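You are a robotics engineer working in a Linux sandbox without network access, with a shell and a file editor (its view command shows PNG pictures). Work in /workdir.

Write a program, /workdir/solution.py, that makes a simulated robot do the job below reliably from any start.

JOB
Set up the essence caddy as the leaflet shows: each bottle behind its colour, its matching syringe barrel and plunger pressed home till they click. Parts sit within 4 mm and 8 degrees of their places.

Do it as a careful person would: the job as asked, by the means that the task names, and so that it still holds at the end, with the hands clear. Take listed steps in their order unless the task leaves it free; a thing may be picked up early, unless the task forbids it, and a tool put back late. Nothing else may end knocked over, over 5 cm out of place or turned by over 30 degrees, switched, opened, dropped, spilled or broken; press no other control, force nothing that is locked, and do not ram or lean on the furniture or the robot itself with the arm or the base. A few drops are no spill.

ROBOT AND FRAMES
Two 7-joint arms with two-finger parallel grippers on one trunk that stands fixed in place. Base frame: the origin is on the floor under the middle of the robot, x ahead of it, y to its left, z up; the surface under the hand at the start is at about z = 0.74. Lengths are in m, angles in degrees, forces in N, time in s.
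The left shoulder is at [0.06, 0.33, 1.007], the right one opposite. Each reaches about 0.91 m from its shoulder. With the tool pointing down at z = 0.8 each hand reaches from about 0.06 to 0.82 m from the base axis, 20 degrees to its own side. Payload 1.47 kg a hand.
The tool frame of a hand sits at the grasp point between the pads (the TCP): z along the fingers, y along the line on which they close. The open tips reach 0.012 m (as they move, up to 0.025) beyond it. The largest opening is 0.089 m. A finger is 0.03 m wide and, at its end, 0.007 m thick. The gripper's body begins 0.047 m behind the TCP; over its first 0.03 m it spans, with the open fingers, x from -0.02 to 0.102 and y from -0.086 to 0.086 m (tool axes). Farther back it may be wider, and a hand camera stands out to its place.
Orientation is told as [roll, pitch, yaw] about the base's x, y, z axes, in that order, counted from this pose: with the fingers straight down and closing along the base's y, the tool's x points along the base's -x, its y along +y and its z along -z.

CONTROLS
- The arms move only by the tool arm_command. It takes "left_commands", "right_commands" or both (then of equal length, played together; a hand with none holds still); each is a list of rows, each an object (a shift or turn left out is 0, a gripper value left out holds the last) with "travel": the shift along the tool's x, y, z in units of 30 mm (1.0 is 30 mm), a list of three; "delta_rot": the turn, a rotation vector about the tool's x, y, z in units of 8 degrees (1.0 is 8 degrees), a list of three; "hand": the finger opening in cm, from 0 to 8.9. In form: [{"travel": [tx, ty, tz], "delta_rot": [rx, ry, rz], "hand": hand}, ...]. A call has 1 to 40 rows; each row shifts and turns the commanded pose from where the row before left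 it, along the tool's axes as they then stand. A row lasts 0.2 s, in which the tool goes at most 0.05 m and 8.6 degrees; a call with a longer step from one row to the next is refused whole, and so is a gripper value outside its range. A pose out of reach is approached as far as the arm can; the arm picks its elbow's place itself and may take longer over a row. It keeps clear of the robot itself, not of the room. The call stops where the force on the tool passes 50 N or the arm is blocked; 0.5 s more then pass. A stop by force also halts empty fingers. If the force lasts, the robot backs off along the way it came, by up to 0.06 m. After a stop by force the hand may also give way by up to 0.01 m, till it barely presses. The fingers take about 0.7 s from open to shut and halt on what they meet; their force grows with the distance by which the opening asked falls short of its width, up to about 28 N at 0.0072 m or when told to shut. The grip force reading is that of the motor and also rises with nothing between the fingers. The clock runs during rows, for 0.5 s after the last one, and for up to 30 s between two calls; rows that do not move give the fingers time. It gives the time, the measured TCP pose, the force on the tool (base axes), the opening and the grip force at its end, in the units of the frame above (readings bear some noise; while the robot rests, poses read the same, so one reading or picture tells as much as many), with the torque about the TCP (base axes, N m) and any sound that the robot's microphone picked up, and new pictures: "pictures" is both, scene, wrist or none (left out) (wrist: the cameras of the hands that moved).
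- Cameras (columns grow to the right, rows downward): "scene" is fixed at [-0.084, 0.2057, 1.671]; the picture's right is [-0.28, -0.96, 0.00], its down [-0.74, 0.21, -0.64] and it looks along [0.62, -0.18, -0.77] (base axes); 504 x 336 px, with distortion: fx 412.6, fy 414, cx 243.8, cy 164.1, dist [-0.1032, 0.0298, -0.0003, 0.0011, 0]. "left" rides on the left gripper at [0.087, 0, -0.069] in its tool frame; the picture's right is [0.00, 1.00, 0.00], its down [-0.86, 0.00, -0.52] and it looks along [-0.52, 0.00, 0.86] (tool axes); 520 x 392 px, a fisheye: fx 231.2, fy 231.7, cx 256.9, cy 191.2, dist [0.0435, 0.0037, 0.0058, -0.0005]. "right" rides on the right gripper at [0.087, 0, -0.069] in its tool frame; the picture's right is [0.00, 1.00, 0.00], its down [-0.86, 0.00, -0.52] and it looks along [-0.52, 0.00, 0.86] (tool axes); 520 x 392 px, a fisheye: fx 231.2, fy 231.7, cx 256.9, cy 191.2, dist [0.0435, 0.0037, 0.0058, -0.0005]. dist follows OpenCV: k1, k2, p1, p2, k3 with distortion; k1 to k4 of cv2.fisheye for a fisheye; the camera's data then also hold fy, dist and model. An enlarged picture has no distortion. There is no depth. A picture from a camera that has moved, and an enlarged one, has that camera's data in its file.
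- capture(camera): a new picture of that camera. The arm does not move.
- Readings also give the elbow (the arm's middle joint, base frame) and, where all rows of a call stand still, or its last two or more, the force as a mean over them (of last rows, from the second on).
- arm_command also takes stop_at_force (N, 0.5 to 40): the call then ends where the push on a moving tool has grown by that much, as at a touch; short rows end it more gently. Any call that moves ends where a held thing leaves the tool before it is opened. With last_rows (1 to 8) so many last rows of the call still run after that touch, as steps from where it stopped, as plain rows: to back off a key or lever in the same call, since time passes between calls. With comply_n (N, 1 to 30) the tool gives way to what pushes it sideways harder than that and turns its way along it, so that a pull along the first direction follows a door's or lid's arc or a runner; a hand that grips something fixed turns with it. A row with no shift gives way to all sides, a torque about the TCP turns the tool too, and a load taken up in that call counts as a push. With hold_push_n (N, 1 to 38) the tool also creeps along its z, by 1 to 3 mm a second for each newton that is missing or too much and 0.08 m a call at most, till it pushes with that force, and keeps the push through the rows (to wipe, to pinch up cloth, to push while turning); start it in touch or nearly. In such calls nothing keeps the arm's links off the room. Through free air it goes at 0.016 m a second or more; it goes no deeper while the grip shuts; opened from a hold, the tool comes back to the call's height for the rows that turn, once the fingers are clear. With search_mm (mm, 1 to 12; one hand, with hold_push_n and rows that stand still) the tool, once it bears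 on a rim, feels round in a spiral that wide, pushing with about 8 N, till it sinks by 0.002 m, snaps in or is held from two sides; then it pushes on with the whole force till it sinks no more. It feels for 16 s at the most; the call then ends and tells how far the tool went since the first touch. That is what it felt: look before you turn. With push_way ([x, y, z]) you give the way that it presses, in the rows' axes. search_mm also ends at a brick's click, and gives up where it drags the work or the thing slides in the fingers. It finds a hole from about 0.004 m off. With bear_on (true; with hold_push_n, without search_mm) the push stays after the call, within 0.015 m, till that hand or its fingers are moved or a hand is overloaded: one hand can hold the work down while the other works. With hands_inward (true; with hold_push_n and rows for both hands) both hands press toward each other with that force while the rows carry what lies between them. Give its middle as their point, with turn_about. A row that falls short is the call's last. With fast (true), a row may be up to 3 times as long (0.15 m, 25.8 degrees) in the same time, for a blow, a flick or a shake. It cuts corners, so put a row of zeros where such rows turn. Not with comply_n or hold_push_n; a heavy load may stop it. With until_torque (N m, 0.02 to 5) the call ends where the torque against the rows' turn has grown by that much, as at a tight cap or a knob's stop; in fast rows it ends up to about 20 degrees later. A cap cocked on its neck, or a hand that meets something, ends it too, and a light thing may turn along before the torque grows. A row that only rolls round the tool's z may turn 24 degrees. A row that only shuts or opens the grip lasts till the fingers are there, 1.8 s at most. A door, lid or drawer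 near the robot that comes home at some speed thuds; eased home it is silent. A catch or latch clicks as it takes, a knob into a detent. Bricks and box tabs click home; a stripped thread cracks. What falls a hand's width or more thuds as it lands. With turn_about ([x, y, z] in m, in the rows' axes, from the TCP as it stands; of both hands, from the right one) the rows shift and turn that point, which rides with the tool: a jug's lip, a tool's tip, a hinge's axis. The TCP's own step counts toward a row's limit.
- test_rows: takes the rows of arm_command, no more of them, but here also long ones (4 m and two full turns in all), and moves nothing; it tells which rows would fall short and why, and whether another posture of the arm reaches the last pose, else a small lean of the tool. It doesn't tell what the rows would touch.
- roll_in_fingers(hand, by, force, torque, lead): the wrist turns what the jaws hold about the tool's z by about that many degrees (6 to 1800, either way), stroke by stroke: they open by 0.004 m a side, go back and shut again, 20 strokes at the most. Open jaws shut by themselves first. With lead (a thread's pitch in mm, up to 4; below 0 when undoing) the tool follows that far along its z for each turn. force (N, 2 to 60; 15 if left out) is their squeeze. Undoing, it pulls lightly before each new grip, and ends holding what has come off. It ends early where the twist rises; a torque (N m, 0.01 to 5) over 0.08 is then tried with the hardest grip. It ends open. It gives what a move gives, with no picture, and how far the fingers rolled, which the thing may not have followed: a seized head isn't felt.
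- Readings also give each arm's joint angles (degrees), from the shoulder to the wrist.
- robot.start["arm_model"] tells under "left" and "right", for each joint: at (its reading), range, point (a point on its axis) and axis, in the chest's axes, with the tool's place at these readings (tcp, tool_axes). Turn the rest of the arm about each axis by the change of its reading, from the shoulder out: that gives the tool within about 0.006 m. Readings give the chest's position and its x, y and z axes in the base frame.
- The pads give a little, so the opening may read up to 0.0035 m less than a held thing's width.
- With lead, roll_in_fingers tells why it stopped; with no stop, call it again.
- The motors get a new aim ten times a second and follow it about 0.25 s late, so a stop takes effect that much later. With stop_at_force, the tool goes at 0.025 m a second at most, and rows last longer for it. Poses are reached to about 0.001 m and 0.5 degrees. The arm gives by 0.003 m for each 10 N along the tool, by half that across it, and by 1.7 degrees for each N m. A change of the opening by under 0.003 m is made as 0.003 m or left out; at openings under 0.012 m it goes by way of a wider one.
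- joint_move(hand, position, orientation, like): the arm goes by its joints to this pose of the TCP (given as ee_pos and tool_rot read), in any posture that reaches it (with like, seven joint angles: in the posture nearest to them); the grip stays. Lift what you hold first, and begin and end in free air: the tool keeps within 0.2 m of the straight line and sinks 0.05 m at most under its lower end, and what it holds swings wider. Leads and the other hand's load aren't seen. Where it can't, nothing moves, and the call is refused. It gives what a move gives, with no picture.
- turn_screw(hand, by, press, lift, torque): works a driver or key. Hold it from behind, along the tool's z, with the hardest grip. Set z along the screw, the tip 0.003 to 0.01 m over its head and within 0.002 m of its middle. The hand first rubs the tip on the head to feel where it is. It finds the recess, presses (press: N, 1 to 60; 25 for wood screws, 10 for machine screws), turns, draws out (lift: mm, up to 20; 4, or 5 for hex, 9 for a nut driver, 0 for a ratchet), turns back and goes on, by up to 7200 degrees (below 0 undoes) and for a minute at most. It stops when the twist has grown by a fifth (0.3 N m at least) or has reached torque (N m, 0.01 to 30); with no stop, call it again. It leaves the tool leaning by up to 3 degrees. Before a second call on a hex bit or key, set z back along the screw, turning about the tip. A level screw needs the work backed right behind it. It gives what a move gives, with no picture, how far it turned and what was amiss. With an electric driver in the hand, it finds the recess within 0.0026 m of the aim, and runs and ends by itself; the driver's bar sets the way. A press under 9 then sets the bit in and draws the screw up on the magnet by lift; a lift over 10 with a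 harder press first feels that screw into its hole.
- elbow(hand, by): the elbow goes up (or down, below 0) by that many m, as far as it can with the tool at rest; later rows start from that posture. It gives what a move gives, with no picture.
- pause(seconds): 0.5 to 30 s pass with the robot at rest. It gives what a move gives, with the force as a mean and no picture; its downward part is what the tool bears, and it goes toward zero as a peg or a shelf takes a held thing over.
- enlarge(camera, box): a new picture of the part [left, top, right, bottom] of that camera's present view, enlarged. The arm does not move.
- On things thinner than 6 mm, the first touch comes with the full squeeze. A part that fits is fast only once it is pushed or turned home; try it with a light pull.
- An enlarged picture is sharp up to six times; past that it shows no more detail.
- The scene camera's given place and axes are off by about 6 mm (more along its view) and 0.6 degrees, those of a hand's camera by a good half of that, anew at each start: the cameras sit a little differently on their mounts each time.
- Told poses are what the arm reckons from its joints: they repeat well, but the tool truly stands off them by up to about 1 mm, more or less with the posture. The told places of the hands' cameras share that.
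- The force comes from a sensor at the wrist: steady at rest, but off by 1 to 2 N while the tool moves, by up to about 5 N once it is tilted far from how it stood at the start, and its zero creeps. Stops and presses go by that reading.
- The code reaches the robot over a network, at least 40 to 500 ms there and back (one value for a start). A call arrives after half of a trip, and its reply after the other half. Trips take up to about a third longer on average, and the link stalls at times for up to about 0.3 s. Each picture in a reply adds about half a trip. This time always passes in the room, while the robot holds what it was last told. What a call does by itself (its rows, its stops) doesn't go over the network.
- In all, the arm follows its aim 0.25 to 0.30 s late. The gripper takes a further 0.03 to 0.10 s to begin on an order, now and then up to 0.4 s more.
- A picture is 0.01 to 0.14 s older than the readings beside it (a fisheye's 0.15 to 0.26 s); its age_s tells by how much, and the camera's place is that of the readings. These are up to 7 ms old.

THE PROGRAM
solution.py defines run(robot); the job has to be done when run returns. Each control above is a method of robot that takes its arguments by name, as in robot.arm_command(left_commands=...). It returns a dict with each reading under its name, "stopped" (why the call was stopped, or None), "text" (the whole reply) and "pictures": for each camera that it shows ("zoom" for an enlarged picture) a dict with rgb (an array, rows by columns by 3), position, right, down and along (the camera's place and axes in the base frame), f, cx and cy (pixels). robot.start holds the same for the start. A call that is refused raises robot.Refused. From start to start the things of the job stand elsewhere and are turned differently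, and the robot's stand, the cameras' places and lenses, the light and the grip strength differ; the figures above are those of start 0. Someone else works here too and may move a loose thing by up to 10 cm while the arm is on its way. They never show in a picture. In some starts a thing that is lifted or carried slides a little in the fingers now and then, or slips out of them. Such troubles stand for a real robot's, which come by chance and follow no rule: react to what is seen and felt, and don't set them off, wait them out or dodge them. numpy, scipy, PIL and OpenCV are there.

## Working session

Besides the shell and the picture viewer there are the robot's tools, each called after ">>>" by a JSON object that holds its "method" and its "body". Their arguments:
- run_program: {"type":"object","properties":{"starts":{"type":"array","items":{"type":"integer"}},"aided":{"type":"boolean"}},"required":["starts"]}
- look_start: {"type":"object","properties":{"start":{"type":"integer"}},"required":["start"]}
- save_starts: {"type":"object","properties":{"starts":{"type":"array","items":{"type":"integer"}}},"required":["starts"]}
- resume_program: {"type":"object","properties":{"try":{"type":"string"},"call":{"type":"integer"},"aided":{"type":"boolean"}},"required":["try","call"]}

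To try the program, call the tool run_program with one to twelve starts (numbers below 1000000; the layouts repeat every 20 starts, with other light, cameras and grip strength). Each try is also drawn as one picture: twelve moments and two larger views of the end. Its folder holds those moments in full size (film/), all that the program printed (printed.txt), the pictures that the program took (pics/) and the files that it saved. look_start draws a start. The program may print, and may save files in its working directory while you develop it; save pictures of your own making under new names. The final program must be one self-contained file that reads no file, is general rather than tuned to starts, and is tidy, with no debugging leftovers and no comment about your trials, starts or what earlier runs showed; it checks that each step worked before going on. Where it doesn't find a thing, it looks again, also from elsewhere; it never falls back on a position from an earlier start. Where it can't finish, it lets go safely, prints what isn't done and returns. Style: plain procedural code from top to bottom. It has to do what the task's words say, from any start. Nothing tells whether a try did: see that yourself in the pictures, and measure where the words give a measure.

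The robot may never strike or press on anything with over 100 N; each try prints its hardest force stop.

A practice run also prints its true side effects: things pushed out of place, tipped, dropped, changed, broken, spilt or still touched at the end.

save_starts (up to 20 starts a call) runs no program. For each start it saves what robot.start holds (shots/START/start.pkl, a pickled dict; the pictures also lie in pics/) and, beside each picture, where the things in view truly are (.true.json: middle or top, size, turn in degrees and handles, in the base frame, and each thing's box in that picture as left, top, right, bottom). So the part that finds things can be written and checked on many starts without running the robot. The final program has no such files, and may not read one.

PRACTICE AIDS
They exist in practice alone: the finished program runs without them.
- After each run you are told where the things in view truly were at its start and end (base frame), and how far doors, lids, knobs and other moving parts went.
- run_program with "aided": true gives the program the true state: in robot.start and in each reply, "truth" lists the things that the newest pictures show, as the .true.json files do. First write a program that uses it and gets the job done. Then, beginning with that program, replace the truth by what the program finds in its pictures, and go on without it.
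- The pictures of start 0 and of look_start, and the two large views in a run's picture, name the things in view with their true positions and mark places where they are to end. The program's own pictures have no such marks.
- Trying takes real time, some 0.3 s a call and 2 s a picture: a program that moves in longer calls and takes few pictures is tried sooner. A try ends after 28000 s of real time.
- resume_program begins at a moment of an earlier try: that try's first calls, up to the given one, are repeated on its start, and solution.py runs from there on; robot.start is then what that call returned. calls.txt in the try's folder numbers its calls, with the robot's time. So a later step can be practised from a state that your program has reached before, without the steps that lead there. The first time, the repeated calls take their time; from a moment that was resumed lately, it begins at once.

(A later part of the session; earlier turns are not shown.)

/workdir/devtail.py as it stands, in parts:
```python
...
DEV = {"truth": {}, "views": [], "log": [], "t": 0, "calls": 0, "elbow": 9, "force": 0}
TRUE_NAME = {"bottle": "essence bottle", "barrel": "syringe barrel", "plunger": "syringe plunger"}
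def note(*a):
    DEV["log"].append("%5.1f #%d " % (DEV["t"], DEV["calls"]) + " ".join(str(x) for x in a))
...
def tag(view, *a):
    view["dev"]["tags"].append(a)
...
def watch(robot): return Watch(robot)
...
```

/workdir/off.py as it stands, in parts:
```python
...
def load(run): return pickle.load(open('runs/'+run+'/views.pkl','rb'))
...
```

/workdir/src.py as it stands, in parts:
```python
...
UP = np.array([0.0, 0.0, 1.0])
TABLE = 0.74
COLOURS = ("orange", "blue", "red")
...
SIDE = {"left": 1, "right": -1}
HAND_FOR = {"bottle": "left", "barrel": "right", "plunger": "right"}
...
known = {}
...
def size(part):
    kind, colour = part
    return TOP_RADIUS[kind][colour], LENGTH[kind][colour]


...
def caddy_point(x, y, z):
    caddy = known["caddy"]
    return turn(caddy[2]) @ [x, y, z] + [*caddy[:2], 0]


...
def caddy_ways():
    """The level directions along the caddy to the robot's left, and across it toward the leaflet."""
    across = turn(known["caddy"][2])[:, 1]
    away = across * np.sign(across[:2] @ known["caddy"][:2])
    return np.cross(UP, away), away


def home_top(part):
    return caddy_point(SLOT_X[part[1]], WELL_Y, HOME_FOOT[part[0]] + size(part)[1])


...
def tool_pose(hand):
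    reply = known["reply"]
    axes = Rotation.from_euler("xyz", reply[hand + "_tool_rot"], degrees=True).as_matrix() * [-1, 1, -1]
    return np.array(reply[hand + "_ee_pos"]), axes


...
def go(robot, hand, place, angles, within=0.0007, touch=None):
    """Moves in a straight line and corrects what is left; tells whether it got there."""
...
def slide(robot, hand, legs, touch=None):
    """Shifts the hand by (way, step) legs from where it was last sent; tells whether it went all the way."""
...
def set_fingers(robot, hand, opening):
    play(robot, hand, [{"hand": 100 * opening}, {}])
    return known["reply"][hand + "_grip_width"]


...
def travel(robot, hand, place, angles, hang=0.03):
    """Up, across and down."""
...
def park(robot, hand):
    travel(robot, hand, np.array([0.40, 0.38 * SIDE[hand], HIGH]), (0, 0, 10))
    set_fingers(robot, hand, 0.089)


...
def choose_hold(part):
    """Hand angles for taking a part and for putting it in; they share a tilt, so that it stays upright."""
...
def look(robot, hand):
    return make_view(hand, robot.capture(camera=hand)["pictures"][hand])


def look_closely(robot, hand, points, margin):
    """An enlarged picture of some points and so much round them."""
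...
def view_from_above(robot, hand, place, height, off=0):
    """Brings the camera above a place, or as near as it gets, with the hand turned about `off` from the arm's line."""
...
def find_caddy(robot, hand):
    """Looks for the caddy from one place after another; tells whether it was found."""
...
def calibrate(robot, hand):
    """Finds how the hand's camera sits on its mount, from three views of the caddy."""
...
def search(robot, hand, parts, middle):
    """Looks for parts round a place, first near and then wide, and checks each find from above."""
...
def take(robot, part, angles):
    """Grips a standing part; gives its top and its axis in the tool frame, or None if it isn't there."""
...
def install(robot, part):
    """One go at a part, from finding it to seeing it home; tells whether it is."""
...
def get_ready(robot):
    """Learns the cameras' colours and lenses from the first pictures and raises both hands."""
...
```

```bash
cd /workdir && sed -n 660,1000p src.py
```

```text
    views = []
    for x, off in ((-0.05, 55), (0.0, 0), (0.05, -55)):
        view_from_above(robot, hand, caddy_point(0, 0, CADDY_TOP) + x * caddy_ways()[0], 0.94, off)
        views.append(look_closely(robot, hand, caddy_corners(), 0.015))
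    caddy, mount, share = fit_caddy(views, known["caddy"], np.zeros(6), 0.001)
    if share > 0.7:
        known["caddy"], known["mount"][hand] = caddy, mount
    return share > 0.7


def search(robot, hand, parts, middle):
    """Looks for parts round a place, first near and then wide, and checks each find from above."""
    left, away = caddy_ways()
    middle = middle - max((middle - caddy_point(0, 0, 0)) @ away - 0.05, 0) * away
    views, tried = [], []
    set_fingers(robot, hand, 0.089)
    for ring in (((0.1, -0.04), (0, 0.05), (-0.1, -0.04)), ((-0.24, 0.03), (0, -0.12), (0.24, 0.03))):
        for along, across in ring:
            view_from_above(robot, hand, middle + along * left + across * away, 1.05)
            views.append(look(robot, hand))
        for part in [part for part in parts if part not in known["parts"]]:
            for _, top, axis in spot_standing(views, part, middle):
                taken = [other for other, _ in known["parts"].values()] + [other for name, other in tried if name == part]
                if any(np.linalg.norm((top - other)[:2]) < 0.015 for other in taken):
                    continue
                tried.append((part, top))
                view_from_above(robot, hand, top, 1.04)
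                top = measure_top(robot, hand, part, top)
                if top is not None:
                    known["parts"][part], known["seen"][part] = (top, axis), top
                    break
        if all(part in known["parts"] for part in parts):
            return True
    return False


# ---------------------------------------------------------------- handling

def holds(hand, part):
    return abs(known["reply"][hand + "_grip_width"] + 0.0006 - girth(part)) < 0.003


def let_go(robot, hand, part):
    """Opens the fingers and lifts them clear."""
    set_fingers(robot, hand, girth(part) + 0.014)
    slide(robot, hand, [((GRIP_DEPTH[part[0]] + 0.045) * UP, 0.012)])


def take(robot, part, angles):
    """Grips a standing part; gives its top and its axis in the tool frame, or None if it isn't there."""
    hand, axes = HAND_FOR[part[0]], tool_axes(angles)
    top = known["parts"][part][0]
    if not travel(robot, hand, under_camera(top, axes, safe_level(top, top, 0.03)), angles):
        return None
    top = measure_top(robot, hand, part, top)
    if top is None:
        return None
    set_fingers(robot, hand, girth(part) + 0.014)
    place, drop = grip_place(part, top, UP, axes), GRIP_DEPTH[part[0]] + 0.034
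    go(robot, hand, np.r_[place[:2], tool_pose(hand)[0][2]], angles, 0.002)
    go(robot, hand, place + drop * UP, angles)
    again = spot_top(look_closely(robot, hand, [top], 0.035), part, top, 0.015)
    if again is None or np.linalg.norm(again - top) > 0.005:
        return None
    if slide(robot, hand, [(-drop * UP, 0.003)], touch=4) and go(robot, hand, place, angles, 0.001):
        set_fingers(robot, hand, girth(part) - 0.009)
        note("grip", part, known["reply"][hand + "_grip_width"], known["reply"][hand + "_grasp_force"])  # DEV
        if holds(hand, part):
            here, axes = tool_pose(hand)
            return axes.T @ (top - here), axes.T @ UP
    let_go(robot, hand, part)
    return None


def foot_of(hand, part, grip):
    place, axes = tool_pose(hand)
    return place + axes @ (grip[0] - size(part)[1] * grip[1])


def place_for(part, grip, foot, angles):
    """Where the hand stands, turned like that, when the foot of the part it holds is at `foot`."""
    return foot - tool_axes(angles) @ (grip[0] - size(part)[1] * grip[1])


def carry(robot, part, grip, foot, angles):
    """Takes a bottle to a place slowly, just high enough to clear the caddy and round the other things."""
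    hand = HAND_FOR[part[0]]
    start, first = foot_of(hand, part, grip) * [1, 1, 0] + foot[2] * UP, hand_angles(hand)
    _, corners = way_round(start, foot, [top for top, _ in known["parts"].values()])
    note("  way", corners and np.round(corners, 3).tolist())  # DEV
    if corners is None:
        rise = (safe_level(start, foot, 0) - foot[2]) * UP
        corners = [start + rise, foot + rise, foot]
    corners = np.array([start] + corners)
    covered = np.r_[0, np.linalg.norm(np.diff(corners[:, :2], axis=0), axis=1).cumsum()]
    for corner, share in zip(corners, covered / (covered[-1] + 1e-9)):
        turned = first + share * (angles - first)
        if not go(robot, hand, place_for(part, grip, corner, turned), turned, 0.004, touch=6) or not holds(hand, part):
            return False
    return go(robot, hand, place_for(part, grip, foot, angles), angles) and holds(hand, part)


def push_on(hand, idle):
    return np.array(known["reply"][hand + "_contact_force"]) - idle


def set_down(robot, part, grip, floor):
    """Lowers the held part till its foot bears, giving way to a rim that it brushes; gives the foot's height."""
    hand = HAND_FOR[part[0]]
    idle = push_on(hand, 0)
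    slide(robot, hand, [((floor + 0.004 - foot_of(hand, part, grip)[2]) * UP, 0.002), (-0.006 * UP, 0.001)], touch=3)
    for _ in range(25):
        if foot_of(hand, part, grip)[2] < floor + 0.002 or push_on(hand, idle)[2] > 6 or not holds(hand, part):
            break
        slide(robot, hand, [(np.r_[0.00012 * push_on(hand, idle)[:2], -0.0015], 0.001)])
        note("  ease %.4f" % foot_of(hand, part, grip)[2], push_on(hand, idle))  # DEV
    slide(robot, hand, [(0.0003 * max(push_on(hand, idle)[2] - 1, 0) * UP, 0.001)])
    note("  set down %.4f" % foot_of(hand, part, grip)[2], known["reply"][hand + "_contact_force"])  # DEV
    return foot_of(hand, part, grip)[2]


def press(robot, hand):
    """Pushes straight down, steering against the arm's give, till it clicks; then takes the load off."""
    start = tool_pose(hand)[0]
    idle = push_on(hand, 0)
    sent = np.zeros(3)
    known["clicked"] = False
    while not known["clicked"] and push_on(hand, idle)[2] < 24 and sent[2] > -0.035:
        step = np.r_[(start - tool_pose(hand)[0])[:2], -0.003]
        slide(robot, hand, [(step, 0.002)])
        sent += step
        note("  press", np.round((tool_pose(hand)[0] - start) * 1000, 1), np.round(sent * 1000, 1), known["reply"][hand + "_contact_force"], known["reply"].get("heard"))  # DEV
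    sunk = (tool_pose(hand)[0] - start)[2]
    slide(robot, hand, [(sunk * UP - sent, 0.002)])
    return known["clicked"]


def put_bottle(robot, part, grip, angles):
    """Stands the held bottle in its well; tells whether it is there."""
    hand, goal = HAND_FOR[part[0]], home_top(part)
    if not carry(robot, part, grip, np.r_[goal[:2], CADDY_TOP + 0.012], angles):
        return False
    measure_held(robot, hand, part, grip)
    if set_down(robot, part, grip, HOME_FOOT["bottle"]) > CADDY_TOP - 0.007:
        return False
    let_go(robot, hand, part)
    travel(robot, hand, under_camera(goal, tool_axes(angles), 0.92), angles)
    top = measure_top(robot, hand, part, goal)
    return top is not None and np.linalg.norm(top - goal) < 0.004


def bring_over(robot, part, grip, angles, below):
    """Brings the held part's foot right over the mouth of the part below; gives that mouth, or None."""
    hand, length = HAND_FOR[part[0]], size(part)[1]
    mouth = home_top(below)
    level = max(mouth[2] + length + 0.03, safe_level(mouth, mouth, length + 0.005))
    if not (slide(robot, hand, [(0.045 * UP, 0.008)])
            and travel(robot, hand, under_camera(mouth, tool_axes(angles), level), angles, length + 0.005)):
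        return None
    mouth = measure_top(robot, hand, below, mouth, 0.012)
    if mouth is None:
        return None
    over = place_for(part, grip, mouth + 0.02 * UP, angles)
    if not (go(robot, hand, np.r_[over[:2], level], angles, 0.002) and go(robot, hand, over, angles)):
        return None
    measure_held(robot, hand, part, grip)
    return mouth if holds(hand, part) else None


def put_barrel(robot, part, grip, angles):
    """Presses the held barrel into its bottle; tells whether it clicked."""
    hand = HAND_FOR[part[0]]
    if bring_over(robot, part, grip, angles, ("bottle", part[1])) is None:
        return False
    slide(robot, hand, [(-0.016 * UP, 0.003), (-0.009 * UP, 0.001)], touch=4)
    clicked = press(robot, hand)
    note("  clicked", clicked, "foot %.4f" % foot_of(hand, part, grip)[2])  # DEV
    if clicked:
        let_go(robot, hand, part)
    return clicked


def put_plunger(robot, part, grip, angles):
    """Starts the held plunger in its barrel and pushes it home with the shut fingertips; tells whether it clicked."""
    hand = HAND_FOR[part[0]]
    mouth = bring_over(robot, part, grip, angles, ("barrel", part[1]))
    if mouth is None:
        return False
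    rest = mouth[2] - HOME_FOOT["plunger"]
    slide(robot, hand, [(-0.016 * UP, 0.003), (-0.009 * UP, 0.001), (-(rest - 0.015) * UP, 0.004)], touch=4)
    note("  foot %.4f" % foot_of(hand, part, grip)[2], known["reply"][hand + "_contact_force"])  # DEV
    if foot_of(hand, part, grip)[2] > mouth[2] - 0.02:
        return False
    top = foot_of(hand, part, grip)[2] + size(part)[1]
    let_go(robot, hand, part)
    set_fingers(robot, hand, 0)
    place = np.r_[mouth[:2], top + 0.002] - tool_axes(angles) @ [-0.013, 0, FINGER_TIP]
    go(robot, hand, np.r_[place[:2], max(place[2], tool_pose(hand)[0][2])], angles, 0.002)
    go(robot, hand, place, angles)
    slide(robot, hand, [(-0.008 * UP, 0.002)], touch=4)
    clicked = press(robot, hand)
    note("  clicked", clicked, "top off by %.4f" % (tool_pose(hand)[0][2] - place[2] + top + 0.002 - home_top(part)[2]))  # DEV
    slide(robot, hand, [(0.03 * UP, 0.01)])
    return clicked


def put_back(robot, part, grip, foot, angles):
    """Returns a part that would not go in to where it was taken from."""
    hand, length = HAND_FOR[part[0]], size(part)[1]
    if part[0] == "bottle":
        carry(robot, part, grip, np.r_[foot[:2], CADDY_TOP + 0.035], angles)
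    else:
        over = place_for(part, grip, foot + 0.055 * UP, angles)
        slide(robot, hand, [(0.03 * UP, 0.005)])
        travel(robot, hand, over, angles, length + 0.005)
        go(robot, hand, over, angles)
    if holds(hand, part):
        set_down(robot, part, grip, foot[2])


def install(robot, part):
    """One go at a part, from finding it to seeing it home; tells whether it is."""
    hand = HAND_FOR[part[0]]
    if part[0] == "bottle" and not check_caddy(robot, hand):
        return False
    if part not in known["parts"] and not search(robot, hand, [part], known["seen"][part]):
        return False
    take_angles, put_angles = choose_hold(part)
    grip = take(robot, part, take_angles)
    del known["parts"][part]
    if grip is None:
        return False
    origin = foot_of(hand, part, grip)
    if {"bottle": put_bottle, "barrel": put_barrel, "plunger": put_plunger}[part[0]](robot, part, grip, put_angles):
        known["placed"].append(part)
        known["parts"][part] = home_top(part), UP
        return True
    note("FAILED", part, "holds", holds(hand, part), known["reply"][hand + "_grip_width"], "foot", foot_of(hand, part, grip), "from", origin)  # DEV
    if holds(hand, part):
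        put_back(robot, part, grip, origin, take_angles)
    known["seen"][part] = foot_of(hand, part, grip)
    let_go(robot, hand, part)
    return False


def get_ready(robot):
    """Learns the cameras' colours and lenses from the first pictures and raises both hands."""
    start = robot.start
    known.update(reply=start, heading={}, white={}, mount={}, lens={}, caddy=None, parts={}, seen={}, placed=[], clicked=False)
    for hand in SIDE:
        picture = start["pictures"][hand]
        known["white"][hand] = np.median(picture["rgb"][365:385, 200:320], axis=(0, 1)) * [1.03, 1, 0.98] + 1
        known["mount"][hand] = np.zeros(6)
        known["lens"][hand] = make_view(hand, picture)
        known["heading"][hand] = 180 * SIDE[hand] * np.sign(start[hand + "_joint angles"][6])
        here = tool_pose(hand)[0]
        go(robot, hand, np.array([min(here[0], 0.45), here[1], HIGH]), hand_angles(hand), 0.01)
    for hand in SIDE:
        park(robot, hand)


def set_up_caddy(robot, parts):
    """Finds everything and puts the parts in, in their order, till one of them can't be."""
    if not find_caddy(robot, "right"):
        return
    for hand in ("right", "left"):
        if not (calibrate(robot, hand) or find_caddy(robot, hand) and calibrate(robot, hand)):
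            return
        own = [part for part in parts if HAND_FOR[part[0]] == hand]
        middle = caddy_point(0, 0, TABLE) + 0.22 * SIDE[hand] * caddy_ways()[0]
        known["seen"].update(dict.fromkeys(own, middle))
        search(robot, hand, own, middle)
        if hand == "right":
            park(robot, hand)
    for part in [*min(permutations(parts[:3]), key=cost_of_order), *parts[3:]]:
        if HAND_FOR[part[0]] != hand:
            park(robot, hand)
            hand = HAND_FOR[part[0]]
        if not any(install(robot, part) for _ in range(3)):
            return


def run(robot):
    robot = watch(robot)  # DEV
    parts = [(kind, colour) for kind in HAND_FOR for colour in COLOURS]
    get_ready(robot)
    set_up_caddy(robot, parts)
    for hand in SIDE:
        park(robot, hand)
    missing = [f"{colour} {kind}" for kind, colour in parts if (kind, colour) not in known["placed"]]
    print("Not done: " + ", ".join(missing) if missing else "The caddy is set up.")
```

```bash
cd /workdir && cat devtail.py ed.py exp.sh sl.sh hs.sh sv.py off.py t_p.py; ls runs | tail -30
```

```text
# ---------------------------------------------------------------- development only
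import pickle, time, traceback
np.set_printoptions(precision=4, suppress=True, linewidth=200)
DEV = {"truth": {}, "views": [], "log": [], "t": 0, "calls": 0, "elbow": 9, "force": 0}
TRUE_NAME = {"bottle": "essence bottle", "barrel": "syringe barrel", "plunger": "syringe plunger"}
def note(*a):
    DEV["log"].append("%5.1f #%d " % (DEV["t"], DEV["calls"]) + " ".join(str(x) for x in a))
def versus(part, top, axis=UP):
    t = DEV["truth"].get(part[1] + " " + TRUE_NAME[part[0]])
    if t is None: return str(np.round(top, 4))
    return "ERR %s true tilt %s" % (np.round((top - axis * size(part)[1] / 2 - t["centre"]) * 1000, 1), t["tilt"])
def versus_caddy(v):
    t = DEV["truth"].get("marble essence caddy")
    if t is None: return str(v[:3])
    return "ERR %s %.1f" % (np.round((v[:2] - t["centre"][:2]) * 1000, 1), (np.degrees(v[2]) - t["yaw"] + 180) % 360 - 180)
def keep(view, hand, picture):
    view["dev"] = dict(hand=hand, pic={k: v for k, v in picture.items() if k != "rgb"}, png=cv2.imencode(".png", picture["rgb"])[1], tool=view["tool"], mount=known["mount"][hand].copy(), white=known["white"][hand].copy(), truth=dict(DEV["truth"]), call=DEV["calls"], tags=[])
    DEV["views"].append(view["dev"])
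def tag(view, *a):
    view["dev"]["tags"].append(a)
class Watch:
    def __init__(s, robot):
        s.robot = robot; s.start = robot.start; s.Refused = robot.Refused; s.see(robot.start)
    def see(s, r):
        for t in r.get("truth") or []:
            old = DEV["truth"].get(t["name"])
            if old and "centre" in t and "syringe p" not in t["name"] and "barrel" not in t["name"] and abs(old["centre"][2] - t["centre"][2]) < 0.002 and np.linalg.norm(np.subtract(old["centre"], t["centre"])) > 0.015 and t["foot_top_z"][0] < 0.745:
                note("TRUTH MOVED", t["name"], old["centre"], t["centre"])
            DEV["truth"][t["name"]] = t
    def __getattr__(s, name):
        def call(**k):
            r = getattr(s.robot, name)(**k)
            DEV["calls"] += 1; DEV["t"] = r.get("time", DEV["t"]); s.see(r)
            for h in SIDE:
                if h + "_elbow" in r: DEV["elbow"] = min(DEV["elbow"], r[h + "_elbow"][2])
            if r.get("stopped") or r.get("heard"): note("    !", (r.get("stopped") or "").split(";")[0], r.get("heard"))
            if r.get("heard") and "thud" in r["heard"] or r.get("stopped") and "as was asked" not in r["stopped"]:
                note("TROUBLE", r["stopped"], r.get("heard"), [(r[h + "_ee_pos"], r[h + "_grip_width"], r[h + "_contact_force"]) for h in SIDE])
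                if DEV.get("halt", 0):
                    for c in ("left", "right", "scene"): s.see(s.robot.capture(camera=c))
                    s.robot.pause(seconds=2); s.see(s.robot.capture(camera="scene"))
                    raise RuntimeError("trouble")
            return r
        return call
def watch(robot): return Watch(robot)
real_go = go
def go(robot, hand, place, angles, within=0.0007, touch=None):
    ok = real_go(robot, hand, place, angles, within, touch)
    if not ok: note("GO FAILED", hand, np.round(place, 3), np.round(angles), "off", np.round((tool_pose(hand)[0] - place) * 1000, 1), np.round(hand_angles(hand)), known["reply"][hand + "_joint angles"])
    return ok
real_run = run
def run(robot):
    t0 = time.time()
    try:
        real_run(robot)
    except Exception:
        note(traceback.format_exc()); print(traceback.format_exc()[-600:])
    note("END calls", DEV["calls"], "pictures", len(DEV["views"]), "lowest elbow", DEV["elbow"], "real %.0f" % (time.time() - t0))
    open("log.txt", "w").write("\n".join(DEV["log"]) + "\n")
    pickle.dump(DEV["views"], open("views.pkl", "wb"))
s=open('src.py').read()
def rep(a,b,n=1):
    global s
    assert s.count(a)>=1,a
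    s=s.replace(a,b) if n==0 else s.replace(a,b,n)
def between(a,b,new):
    global s
    i=s.index(a); j=s.index(b,i) if b else len(s)
    s=s[:i]+new+s[j:]
def save(): open('src.py','w').write(s)
#!/bin/bash
# exp.sh file : library + experiment as solution.py
cd /workdir; cat src.py devtail.py > solution.py
cat >> solution.py <<'EOT'
def begin(robot):
    robot=watch(robot); DEV["halt"]=0
    known.update(reply=robot.start, heading={"left":0,"right":0}, white={}, mount={}, lens={}, caddy=None, parts={}, seen={}, placed=[], clicked=False)
    return robot
def tr(r,n):
    t=[t for t in r.get("truth") or [] if t["name"]==n]
    return (t[0]["centre"],t[0]["tilt"]) if t else None
EOT
cat $1 >> solution.py
#!/bin/bash
# sl.sh prefix : the notable lines of a batch
for d in runs/$1_*; do echo "== $d $(tail -1 $d/printed.txt | cut -c1-80)"; grep -E "TROUBLE|FAILED|MOVED|Traceback|Error|clicked False|score 0\.[0-4]|share 0\.[0-5]|END|true tilt ([3-9]|[1-9][0-9])" $d/log.txt | cut -c1-${2:-230} | head -${3:-12}; done
#!/bin/bash
# held errors over 2.2 mm or tilted
for d in runs/$1_*; do grep -H " held " $d/log.txt | python3 -c "
import sys,re
for l in sys.stdin:
    m=re.search(r'ERR \[(.*?)\] true tilt (\d+)',l)
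    if m and (max(abs(float(x)) for x in m.group(1).split())>2.2 or int(m.group(2))>1): print(l.strip()[5:120])
"; done
# sv.py run [cols scale] idx... : montage of kept views
import sys,pickle,cv2,numpy as np
from PIL import Image,ImageDraw
V=pickle.load(open('runs/'+sys.argv[1]+'/views.pkl','rb'))
if len(sys.argv)==2:
    for i,v in enumerate(V): print(i,'#%d'%v['call'],v['hand'],v['pic'].get('model','zoom'),[t[:2] for t in v['tags']])
    sys.exit()
cols,sc=int(sys.argv[2]),float(sys.argv[3]); idx=[]
for a in sys.argv[4:]:
    if '-' in a: p,q=a.split('-'); idx+=range(int(p),min(int(q)+1,len(V)))
    elif a.isdigit(): idx.append(int(a))
    elif a[0]=='#': idx+=[i for i,v in enumerate(V) if v['call']==int(a[1:])]
    else: idx+=[i for i,v in enumerate(V) if any(t[0]==a for t in v['tags'])]
w=int(520*sc); M=Image.new('RGB',(w*cols,w*-(-len(idx)//cols)))
for k,i in enumerate(idx):
    im=Image.fromarray(cv2.imdecode(V[i]['png'],1)); im=im.resize((int(im.width*sc),int(im.height*sc)),Image.LANCZOS)
    M.paste(im,(k%cols*w,k//cols*w)); ImageDraw.Draw(M).text((k%cols*w+3,k//cols*w+3),'%d #%d'%(i,V[i]['call']),fill=(255,255,0))
M.save('a.png')
# offline helpers: the solution's functions on kept views
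import pickle,glob,cv2,numpy as np,types,sys
S=types.ModuleType('S'); exec(compile(open('src.py').read()+open('devtail.py').read(),'src','exec'),S.__dict__)
S.known.update(placed=[],parts={})
def view(d,mount=None):
    c=d['pic']; rgb=cv2.imdecode(d['png'],1) if 'png' in d else c['rgb']
    v=dict(tool=d['tool'],fisheye=c.get('dist'),middle=(c['cx'],c['cy']),focal=(c['f'],c.get('fy',c['f'])),maps=S.colour_maps(rgb,d['white']),rgb=rgb,dev=dict(tags=[]))
    S.seat_camera(v,d['mount'] if mount is None else mount); return v
def load(run): return pickle.load(open('runs/'+run+'/views.pkl','rb'))
def surveys():
    "yields name, hand, views, truth"
    from data import RUNS,load as l0
    CAL=pickle.load(open('cal_tool.pkl','rb'))
    for run in RUNS:
        D=l0(run)
        for h in ('left','right'):
            m,w=CAL[run,h]; m=np.r_[S.CAMERA_AXES@m[:3],m[3:]]
            yield run[5:],h,[view(dict(e,white=w,mount=m)) for e in D['log'] if e['hand']==h and e['tag']=='survey'],D['truth']
    for f in sorted(glob.glob('runs/*/views.pkl')):
        V=pickle.load(open(f,'rb'))
        for h in ('left','right'):
            L=[d for d in V[2:] if d['hand']==h and 'dist' in d['pic']][:4]
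            if len(L)==4 and L[-1]['truth']:
                m=[d for d in V if d['hand']==h][-1]['mount']
                yield f.split('/')[1],h,[view(d,m) for d in L],L[-1]['truth']
from off import *
import itertools
L=pickle.load(open('layouts.pkl','rb')); M=np.full((4*190,5*250,3),255,np.uint8); COL=dict(red=(0,0,255),blue=(255,0,0),orange=(0,150,255))
for s,T in L.items():
    c,_,y=T['marble essence caddy']; S.known.update(caddy=np.r_[c[:2],np.radians(y)],parts={},placed=[],seen={})
    px=lambda p:np.int32(np.array([s%5*250+145,s//5*190+105])-340*(np.array(p)-c)[...,[1,0]])
    P=[(k,c) for k in S.HAND_FOR for c in S.COLOURS]
    for p in P:
        t=T.get(p[1]+' '+S.TRUE_NAME[p[0]])
        if t: S.known['seen'][p]=t[0]+[0,0,S.size(p)[1]/2]; S.known['parts'][p]=(S.known['seen'][p],S.UP); cv2.circle(M,px(t[0]).tolist(),int(170*S.girth(p)),COL[p[1]],-1)
    cv2.polylines(M,[px(np.array(S.caddy_corners())[[0,1,3,2]])],True,(0,0,0))
    order=min(itertools.permutations(P[:3]),key=S.cost_of_order); o=''
    for p in order:
        S.DEV['log'].clear(); a=S.choose_hold(p); top=S.known['parts'].pop(p)[0]
        cost=S.DEV['log'][0].split('cost ')[1].split()[0]
        k,w=S.way_round(top,S.home_top(p),[t for t,_ in S.known['parts'].values()])
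        o+=' | %s %s t%d %d>%d %.2f'%(p[1][0],cost,a[0,2],a[0,0],a[1,0],k)
        cv2.polylines(M,[px([top]+(w or [S.home_top(p)]))],False,COL[p[1]],1 if w else 3,cv2.LINE_AA)
        S.known['placed'].append(p); S.known['parts'][p]=(S.home_top(p),S.UP)
    cv2.putText(M,'%d '%s+''.join(p[1][0] for p in order),(s%5*250+170,s//5*190+30),0,0.5,(0,0,0))
    print(s,o)
cv2.imwrite('a.png',M)
013_start40
013_start41
013_start42
014_start42
014_start43
014_start44
014_start45
014_start46
014_start47
014_start48
014_start50
015_start48
016_start48
017_start48
018_start42
019_start42
019_start44
019_start48
019_start50
020_start50
020_start51
020_start52
020_start53
020_start54
020_start55
020_start56
020_start57
020_start58
020_start59
021_start55
```

```bash
cd /workdir && python3 -c "
from off import *
V=load('020_start53')
for k,t in V[-1]['truth'].items(): print(k,{a:b for a,b in t.items() if a!='name'})
import pickle
s=pickle.load(open('shots/0/start.pkl','rb'))
print(s['arm_model'])
"; tail -40 runs/020_start53/log.txt | cut -c1-200
```

```text
marble essence caddy {'centre': [0.651, 0.023, 0.755], 'size': [0.226, 0.088, 0.03], 'yaw': -137.0, 'tilt': 0, 'foot_top_z': [0.74, 0.77]}
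red essence bottle {'centre': [0.712, 0.065, 0.792], 'size': [0.045, 0.045, 0.088], 'yaw': -91.0, 'tilt': 0, 'foot_top_z': [0.748, 0.836]}
blue essence bottle {'centre': [0.66, 0.015, 0.792], 'size': [0.045, 0.045, 0.088], 'yaw': -132.0, 'tilt': 0, 'foot_top_z': [0.748, 0.836]}
orange essence bottle {'centre': [0.607, -0.034, 0.792], 'size': [0.045, 0.045, 0.088], 'yaw': -58.0, 'tilt': 0, 'foot_top_z': [0.748, 0.836]}
red syringe barrel {'centre': [0.712, 0.065, 0.862], 'size': [0.024, 0.023, 0.072], 'yaw': -78.0, 'tilt': 0, 'foot_top_z': [0.826, 0.898]}
red syringe plunger {'centre': [0.463, -0.184, 0.785], 'size': [0.018, 0.018, 0.078], 'yaw': -71.0, 'tilt': 90, 'foot_top_z': [0.774, 0.796]}
blue syringe barrel {'centre': [0.66, 0.015, 0.87], 'size': [0.027, 0.026, 0.088], 'yaw': -150.0, 'tilt': 0, 'foot_top_z': [0.826, 0.914]}
blue syringe plunger {'centre': [0.66, 0.015, 0.886], 'size': [0.021, 0.021, 0.094], 'yaw': -160.0, 'tilt': 0, 'foot_top_z': [0.839, 0.933]}
orange syringe barrel {'centre': [0.607, -0.034, 0.876], 'size': [0.032, 0.03, 0.1], 'yaw': 171.0, 'tilt': 0, 'foot_top_z': [0.826, 0.926]}
orange syringe plunger {'centre': [0.607, -0.034, 0.892], 'size': [0.026, 0.026, 0.106], 'yaw': -152.0, 'tilt': 0, 'foot_top_z': [0.839, 0.945]}
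syringe block {'centre': [0.486, -0.15, 0.76], 'size': [0.134, 0.094, 0.04], 'yaw': -161.0, 'tilt': 0, 'foot_top_z': [0.74, 0.78]}
essence caddy leaflet {'centre': [0.798, -0.128, 0.873], 'size': [0.42, 0.193, 0.265], 'yaw': -132.0, 'tilt': 0, 'foot_top_z': [0.74, 1.005]}
light switch rocker {'centre': [0.909, -0.202, 1.193], 'handles': [[0.91, -0.203, 1.173]], 'moves': 'turns', 'axis': [-0.71, -0.71, 0.0], 'pivot': [0.91, -0.203, 1.193], 'now': 7.0, 'shut_open': [-7.0, 7.0]}
scrap tray {'centre': [0.937, 0.378, 0.752], 'size': [0.15, 0.085, 0.024], 'yaw': -135.0, 'tilt': 0, 'foot_top_z': [0.74, 0.764]}
white spray pump {'centre': [1.05, 0.336, 0.802], 'size': [0.018, 0.018, 0.104], 'yaw': -135.0, 'tilt': 0, 'foot_top_z': [0.75, 0.854]}
pump block {'centre': [1.05, 0.336, 0.786], 'size': [0.055, 0.055, 0.092], 'yaw': -135.0, 'tilt': 0, 'foot_top_z': [0.74, 0.832]}
perfume flacon {'centre': [1.139, 0.445, 0.787], 'size': [0.058, 0.036, 0.094], 'yaw': -135.0, 'tilt': 0, 'foot_top_z': [0.74, 0.834]}
perfume flacon leaflet {'centre': [1.259, 0.325, 0.873], 'size': [0.42, 0.193, 0.265], 'yaw': -135.0, 'tilt': 0, 'foot_top_z': [0.74, 1.005]}
{'left': {'at': [-30.48, 7.39, -7.61, 98.07, 1.04, 74.63, 141.68], 'range': [[-175.0, 175.0], [-116.0, 118.0], [-175.0, 175.0], [-3.0, 181.0], [-175.0, 175.0], [-95.0, 178.0], [-175.0, 175.0]], 'point': [[0.06, 0.33, 0.0], [0.06, 0.33, 0.0], [0.0925, 0.3491, 0.2906], [0.1334, 0.3813, 0.2839], [0.4095, 0.5976, 0.2677], [0.4095, 0.5976, 0.2677], [0.4692, 0.6447, 0.1707]], 'axis': [[0.0, 0.0, -1.0], [-0.5073, 0.8618, 0.0], [-0.1108, -0.0652, -0.9917], [-0.616, 0.7875, 0.017], [-0.7566, -0.5976, 0.2654], [-0.6199, 0.7847, -0.0004], [0.0, 0.0005, 1.0]], 'slides': [False, False, False, False, False, False, False], 'tcp': [0.4692, 0.6446, 0.0209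], 'tool_axes': [[-1.0, 0.0002, 0.0], [0.0002, 1.0, -0.0005], [0.0, -0.0005, -1.0]]}, 'right': {'at': [93.5, -32.36, -61.26, 117.6, -28.43, 80.61, -138.45], 'range': [[-175.0, 175.0], [-116.0, 118.0], [-175.0, 175.0], [-3.0, 181.0], [-175.0, 175.0], [-95.0, 178.0], [-175.0, 175.0]], 'point': [[0.06, -0.33, 0.0], [0.06, -0.33, 0.0], [0.0696, -0.4865, 0.2475], [0.1142, -0.4625, 0.261], [0.3999, -0.2586, 0.2723], [0.3999, -0.2586, 0.2723], [0.4568, -0.2082, 0.1753]], 'axis': [[0.0, 0.0, 1.0], [-0.9981, -0.0611, 0.0], [0.0327, -0.5343, 0.8447], [-0.5251, 0.7099, 0.4694], [0.7385, 0.6542, -0.1633], [-0.6632, 0.7485, -0.0003], [0.0001, -0.0003, -1.0]], 'slides': [False, False, False, False, False, False, False], 'tcp': [0.4568, -0.2083, 0.0255], 'tool_axes': [[-1.0, 0.0001, -0.0001], [0.0001, 1.0, -0.0003], [0.0001, -0.0003, -1.0]]}}
530.4 #303     !  snap
530.4 #303   press [ 0.5 -0.2 -5.1] [ -1.7  -0.2 -21. ] [-0.2, -0.6, 17.7] snap
533.0 #304   clicked True top off by -0.0004
534.8 #305 plan ('plunger', 'red') cost 2.3 [[20.0, 0.0, 30.0], [31.0, 0.0, 30.0]]
539.4 #308 spot top ('plunger', 'red') score 1.00 ERR [-1.1  0.2  0. ] true tilt 0
539.4 #308 top ('plunger', 'red') share 1.00 ERR [-0.4  0.9  0. ] true tilt 0
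546.0 #313 spot top ('plunger', 'red') score 1.00 ERR [0.1 0.9 0. ] true tilt 0
553.0 #316 grip ('plunger', 'red') 0.0175 21.4
561.9 #321 spot top ('barrel', 'red') score 1.00 ERR [-0.3  0.3  0. ] true tilt 0
561.9 #321 top ('barrel', 'red') share 1.00 ERR [ 0.1 -0.6  0. ] true tilt 0
565.3 #324 held ('plunger', 'red') ERR [-2.1 -1.1  0.4] true tilt 2
569.6 #325     ! stopped in row 15 (right hand): the force on the tool changed by as much as was asked None
569.6 #325   foot 0.8984 [0.3, -0.8, 1.3]
569.6 #325 FAILED ('plunger', 'red') holds True 0.0175 foot [0.7124 0.0635 0.8984] from [ 0.4946 -0.1751  0.746 ]
584.5 #332     ! stopped in row 13 (right hand): the force on the tool changed by as much as was asked None
585.9 #333   ease 0.7791 [-0.1 -0.3  2.9]
587.4 #334   ease 0.7790 [-0.9 -0.8  6.7]
588.8 #335   set down 0.7791 [0.5, -0.6, 3.0]
600.8 #344 spot ('plunger', 'red') 0.36 ERR [-2.2 -4.5 -0. ] true tilt 90
600.8 #344 spot ('plunger', 'red') 0.23 ERR [-26.2 -12.5  -0. ] true tilt 90
603.0 #346 spot top ('plunger', 'red') score 0.28 ERR [-10.7  -5.5  -0. ] true tilt 90
604.9 #348 spot top ('plunger', 'red') score 0.35 ERR [-27.7 -11.5  -0. ] true tilt 90
604.9 #348 top ('plunger', 'red') share 0.17 ERR [-26.6 -12.2   0. ] true tilt 90
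614.0 #354 spot ('plunger', 'red') 0.38 ERR [-2.2  7.5 -0. ] true tilt 90
614.0 #354 spot ('plunger', 'red') 0.33 ERR [-20.2 -10.5  -0. ] true tilt 90
614.0 #354 spot ('plunger', 'red') 0.23 ERR [19.8 19.5 -0. ] true tilt 90
617.2 #356 spot top ('plunger', 'red') score 0.36 ERR [22.3  8.  -0. ] true tilt 90
617.2 #356 top ('plunger', 'red') share 0.15 ERR [21.6  7.9  0. ] true tilt 90
625.0 #363 spot ('plunger', 'red') 0.34 ERR [-20.2 -10.5  -0. ] true tilt 90
625.0 #363 spot ('plunger', 'red') 0.22 ERR [ 1.8  3.5 -0. ] true tilt 90
627.0 #365 spot top ('plunger', 'red') score 0.35 ERR [-27.7 -11.   -0. ] true tilt 90
627.0 #365 top ('plunger', 'red') share 0.15 ERR [-26.9 -10.1   0. ] true tilt 90
629.0 #367 spot top ('plunger', 'red') score 0.30 ERR [16.3  5.5 -0. ] true tilt 90
629.0 #367 top ('plunger', 'red') share 0.07 ERR [15.5  6.9  0. ] true tilt 90
637.8 #373 spot ('plunger', 'red') 0.39 ERR [-2.2  7.5 -0. ] true tilt 90
637.8 #373 spot ('plunger', 'red') 0.34 ERR [-20.2 -10.5  -0. ] true tilt 90
637.8 #373 spot ('plunger', 'red') 0.26 ERR [21.8 15.5 -0. ] true tilt 90
641.0 #375 spot top ('plunger', 'red') score 0.36 ERR [22.3  8.  -0. ] true tilt 90
641.0 #375 top ('plunger', 'red') share 0.18 ERR [21.7  8.2 -0. ] true tilt 90
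646.0 #378 END calls 378 pictures 82 lowest elbow 0.978 real 625
```

```bash
cd /workdir && cat > e1.py <<'EOF'
def zooms(robot, hand, part):
    t = DEV["truth"][part[1] + " " + TRUE_NAME[part[0]]]
    c = np.array(t["centre"])
    note("LIES", part, t["centre"], t["yaw"], t["tilt"], t["foot_top_z"])
    if t["tilt"] < 15 or c[2] < 0.7: return
    left, away = caddy_ways()
    set_fingers(robot, hand, 0.089)
    for along, across in ((0.1, -0.04), (0, 0.05), (-0.1, -0.04)):
        view_from_above(robot, hand, c + along * left + across * away, 1.05)
        tag(look(robot, hand), "wide", part)
        tag(look_closely(robot, hand, [c], 0.08), "zoom", part)
    view_from_above(robot, hand, c, 0.98)
    tag(look_closely(robot, hand, [c], 0.07), "above", part)
def drop(robot, part, rng):
    hand = HAND_FOR[part[0]]
    if part not in known["parts"]: return
    a, b = choose_hold(part)
    grip = take(robot, part, a)
    top = known["parts"].pop(part)[0]
    if grip is None: return
    goal = home_top(part)
    f = rng.uniform(0.05, 1)
    if part[0] == "bottle":
        slide(robot, hand, [(0.1 * UP, 0.02)])
        go(robot, hand, tool_pose(hand)[0] + f * 0.7 * (goal - top) * [1, 1, 0], a + [0, 0, 25], 0.01)
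    else:
        level = max(goal[2] + 0.06, 0.87 + size(part)[1])
        slide(robot, hand, [(0.045 * UP, 0.008)])
        travel(robot, hand, np.r_[(top + f * (goal - top))[:2], level], a + f * (b - a), size(part)[1] + 0.005)
    set_fingers(robot, hand, 0.07)
    known["reply"] = robot.pause(seconds=4)
    robot.capture(camera="scene")
    zooms(robot, hand, part)
def real_run(robot):
    robot = watch(robot)
    rng = np.random.default_rng(int(robot.start["pictures"]["scene"]["rgb"].sum()))
    parts = [(kind, colour) for kind in HAND_FOR for colour in COLOURS]
    get_ready(robot)
    find_caddy(robot, "right")
    for hand in ("right", "left"):
        calibrate(robot, hand)
        own = [part for part in parts if HAND_FOR[part[0]] == hand]
        middle = caddy_point(0, 0, TABLE) + 0.22 * SIDE[hand] * caddy_ways()[0]
        known["seen"].update(dict.fromkeys(own, middle))
        search(robot, hand, own, middle)
        if hand == "right": park(robot, hand)
    order = min(permutations(parts[:3]), key=cost_of_order)
    for part in order[:2]: install(robot, part)
    drop(robot, order[2], rng)
    park(robot, "left")
    for part in rng.permutation(parts[3:]).tolist()[:4]: drop(robot, tuple(part), rng)
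    DEV["views"][0]["caddy"] = known["caddy"]
EOF
./exp.sh e1.py
```

```text
(no output)
```

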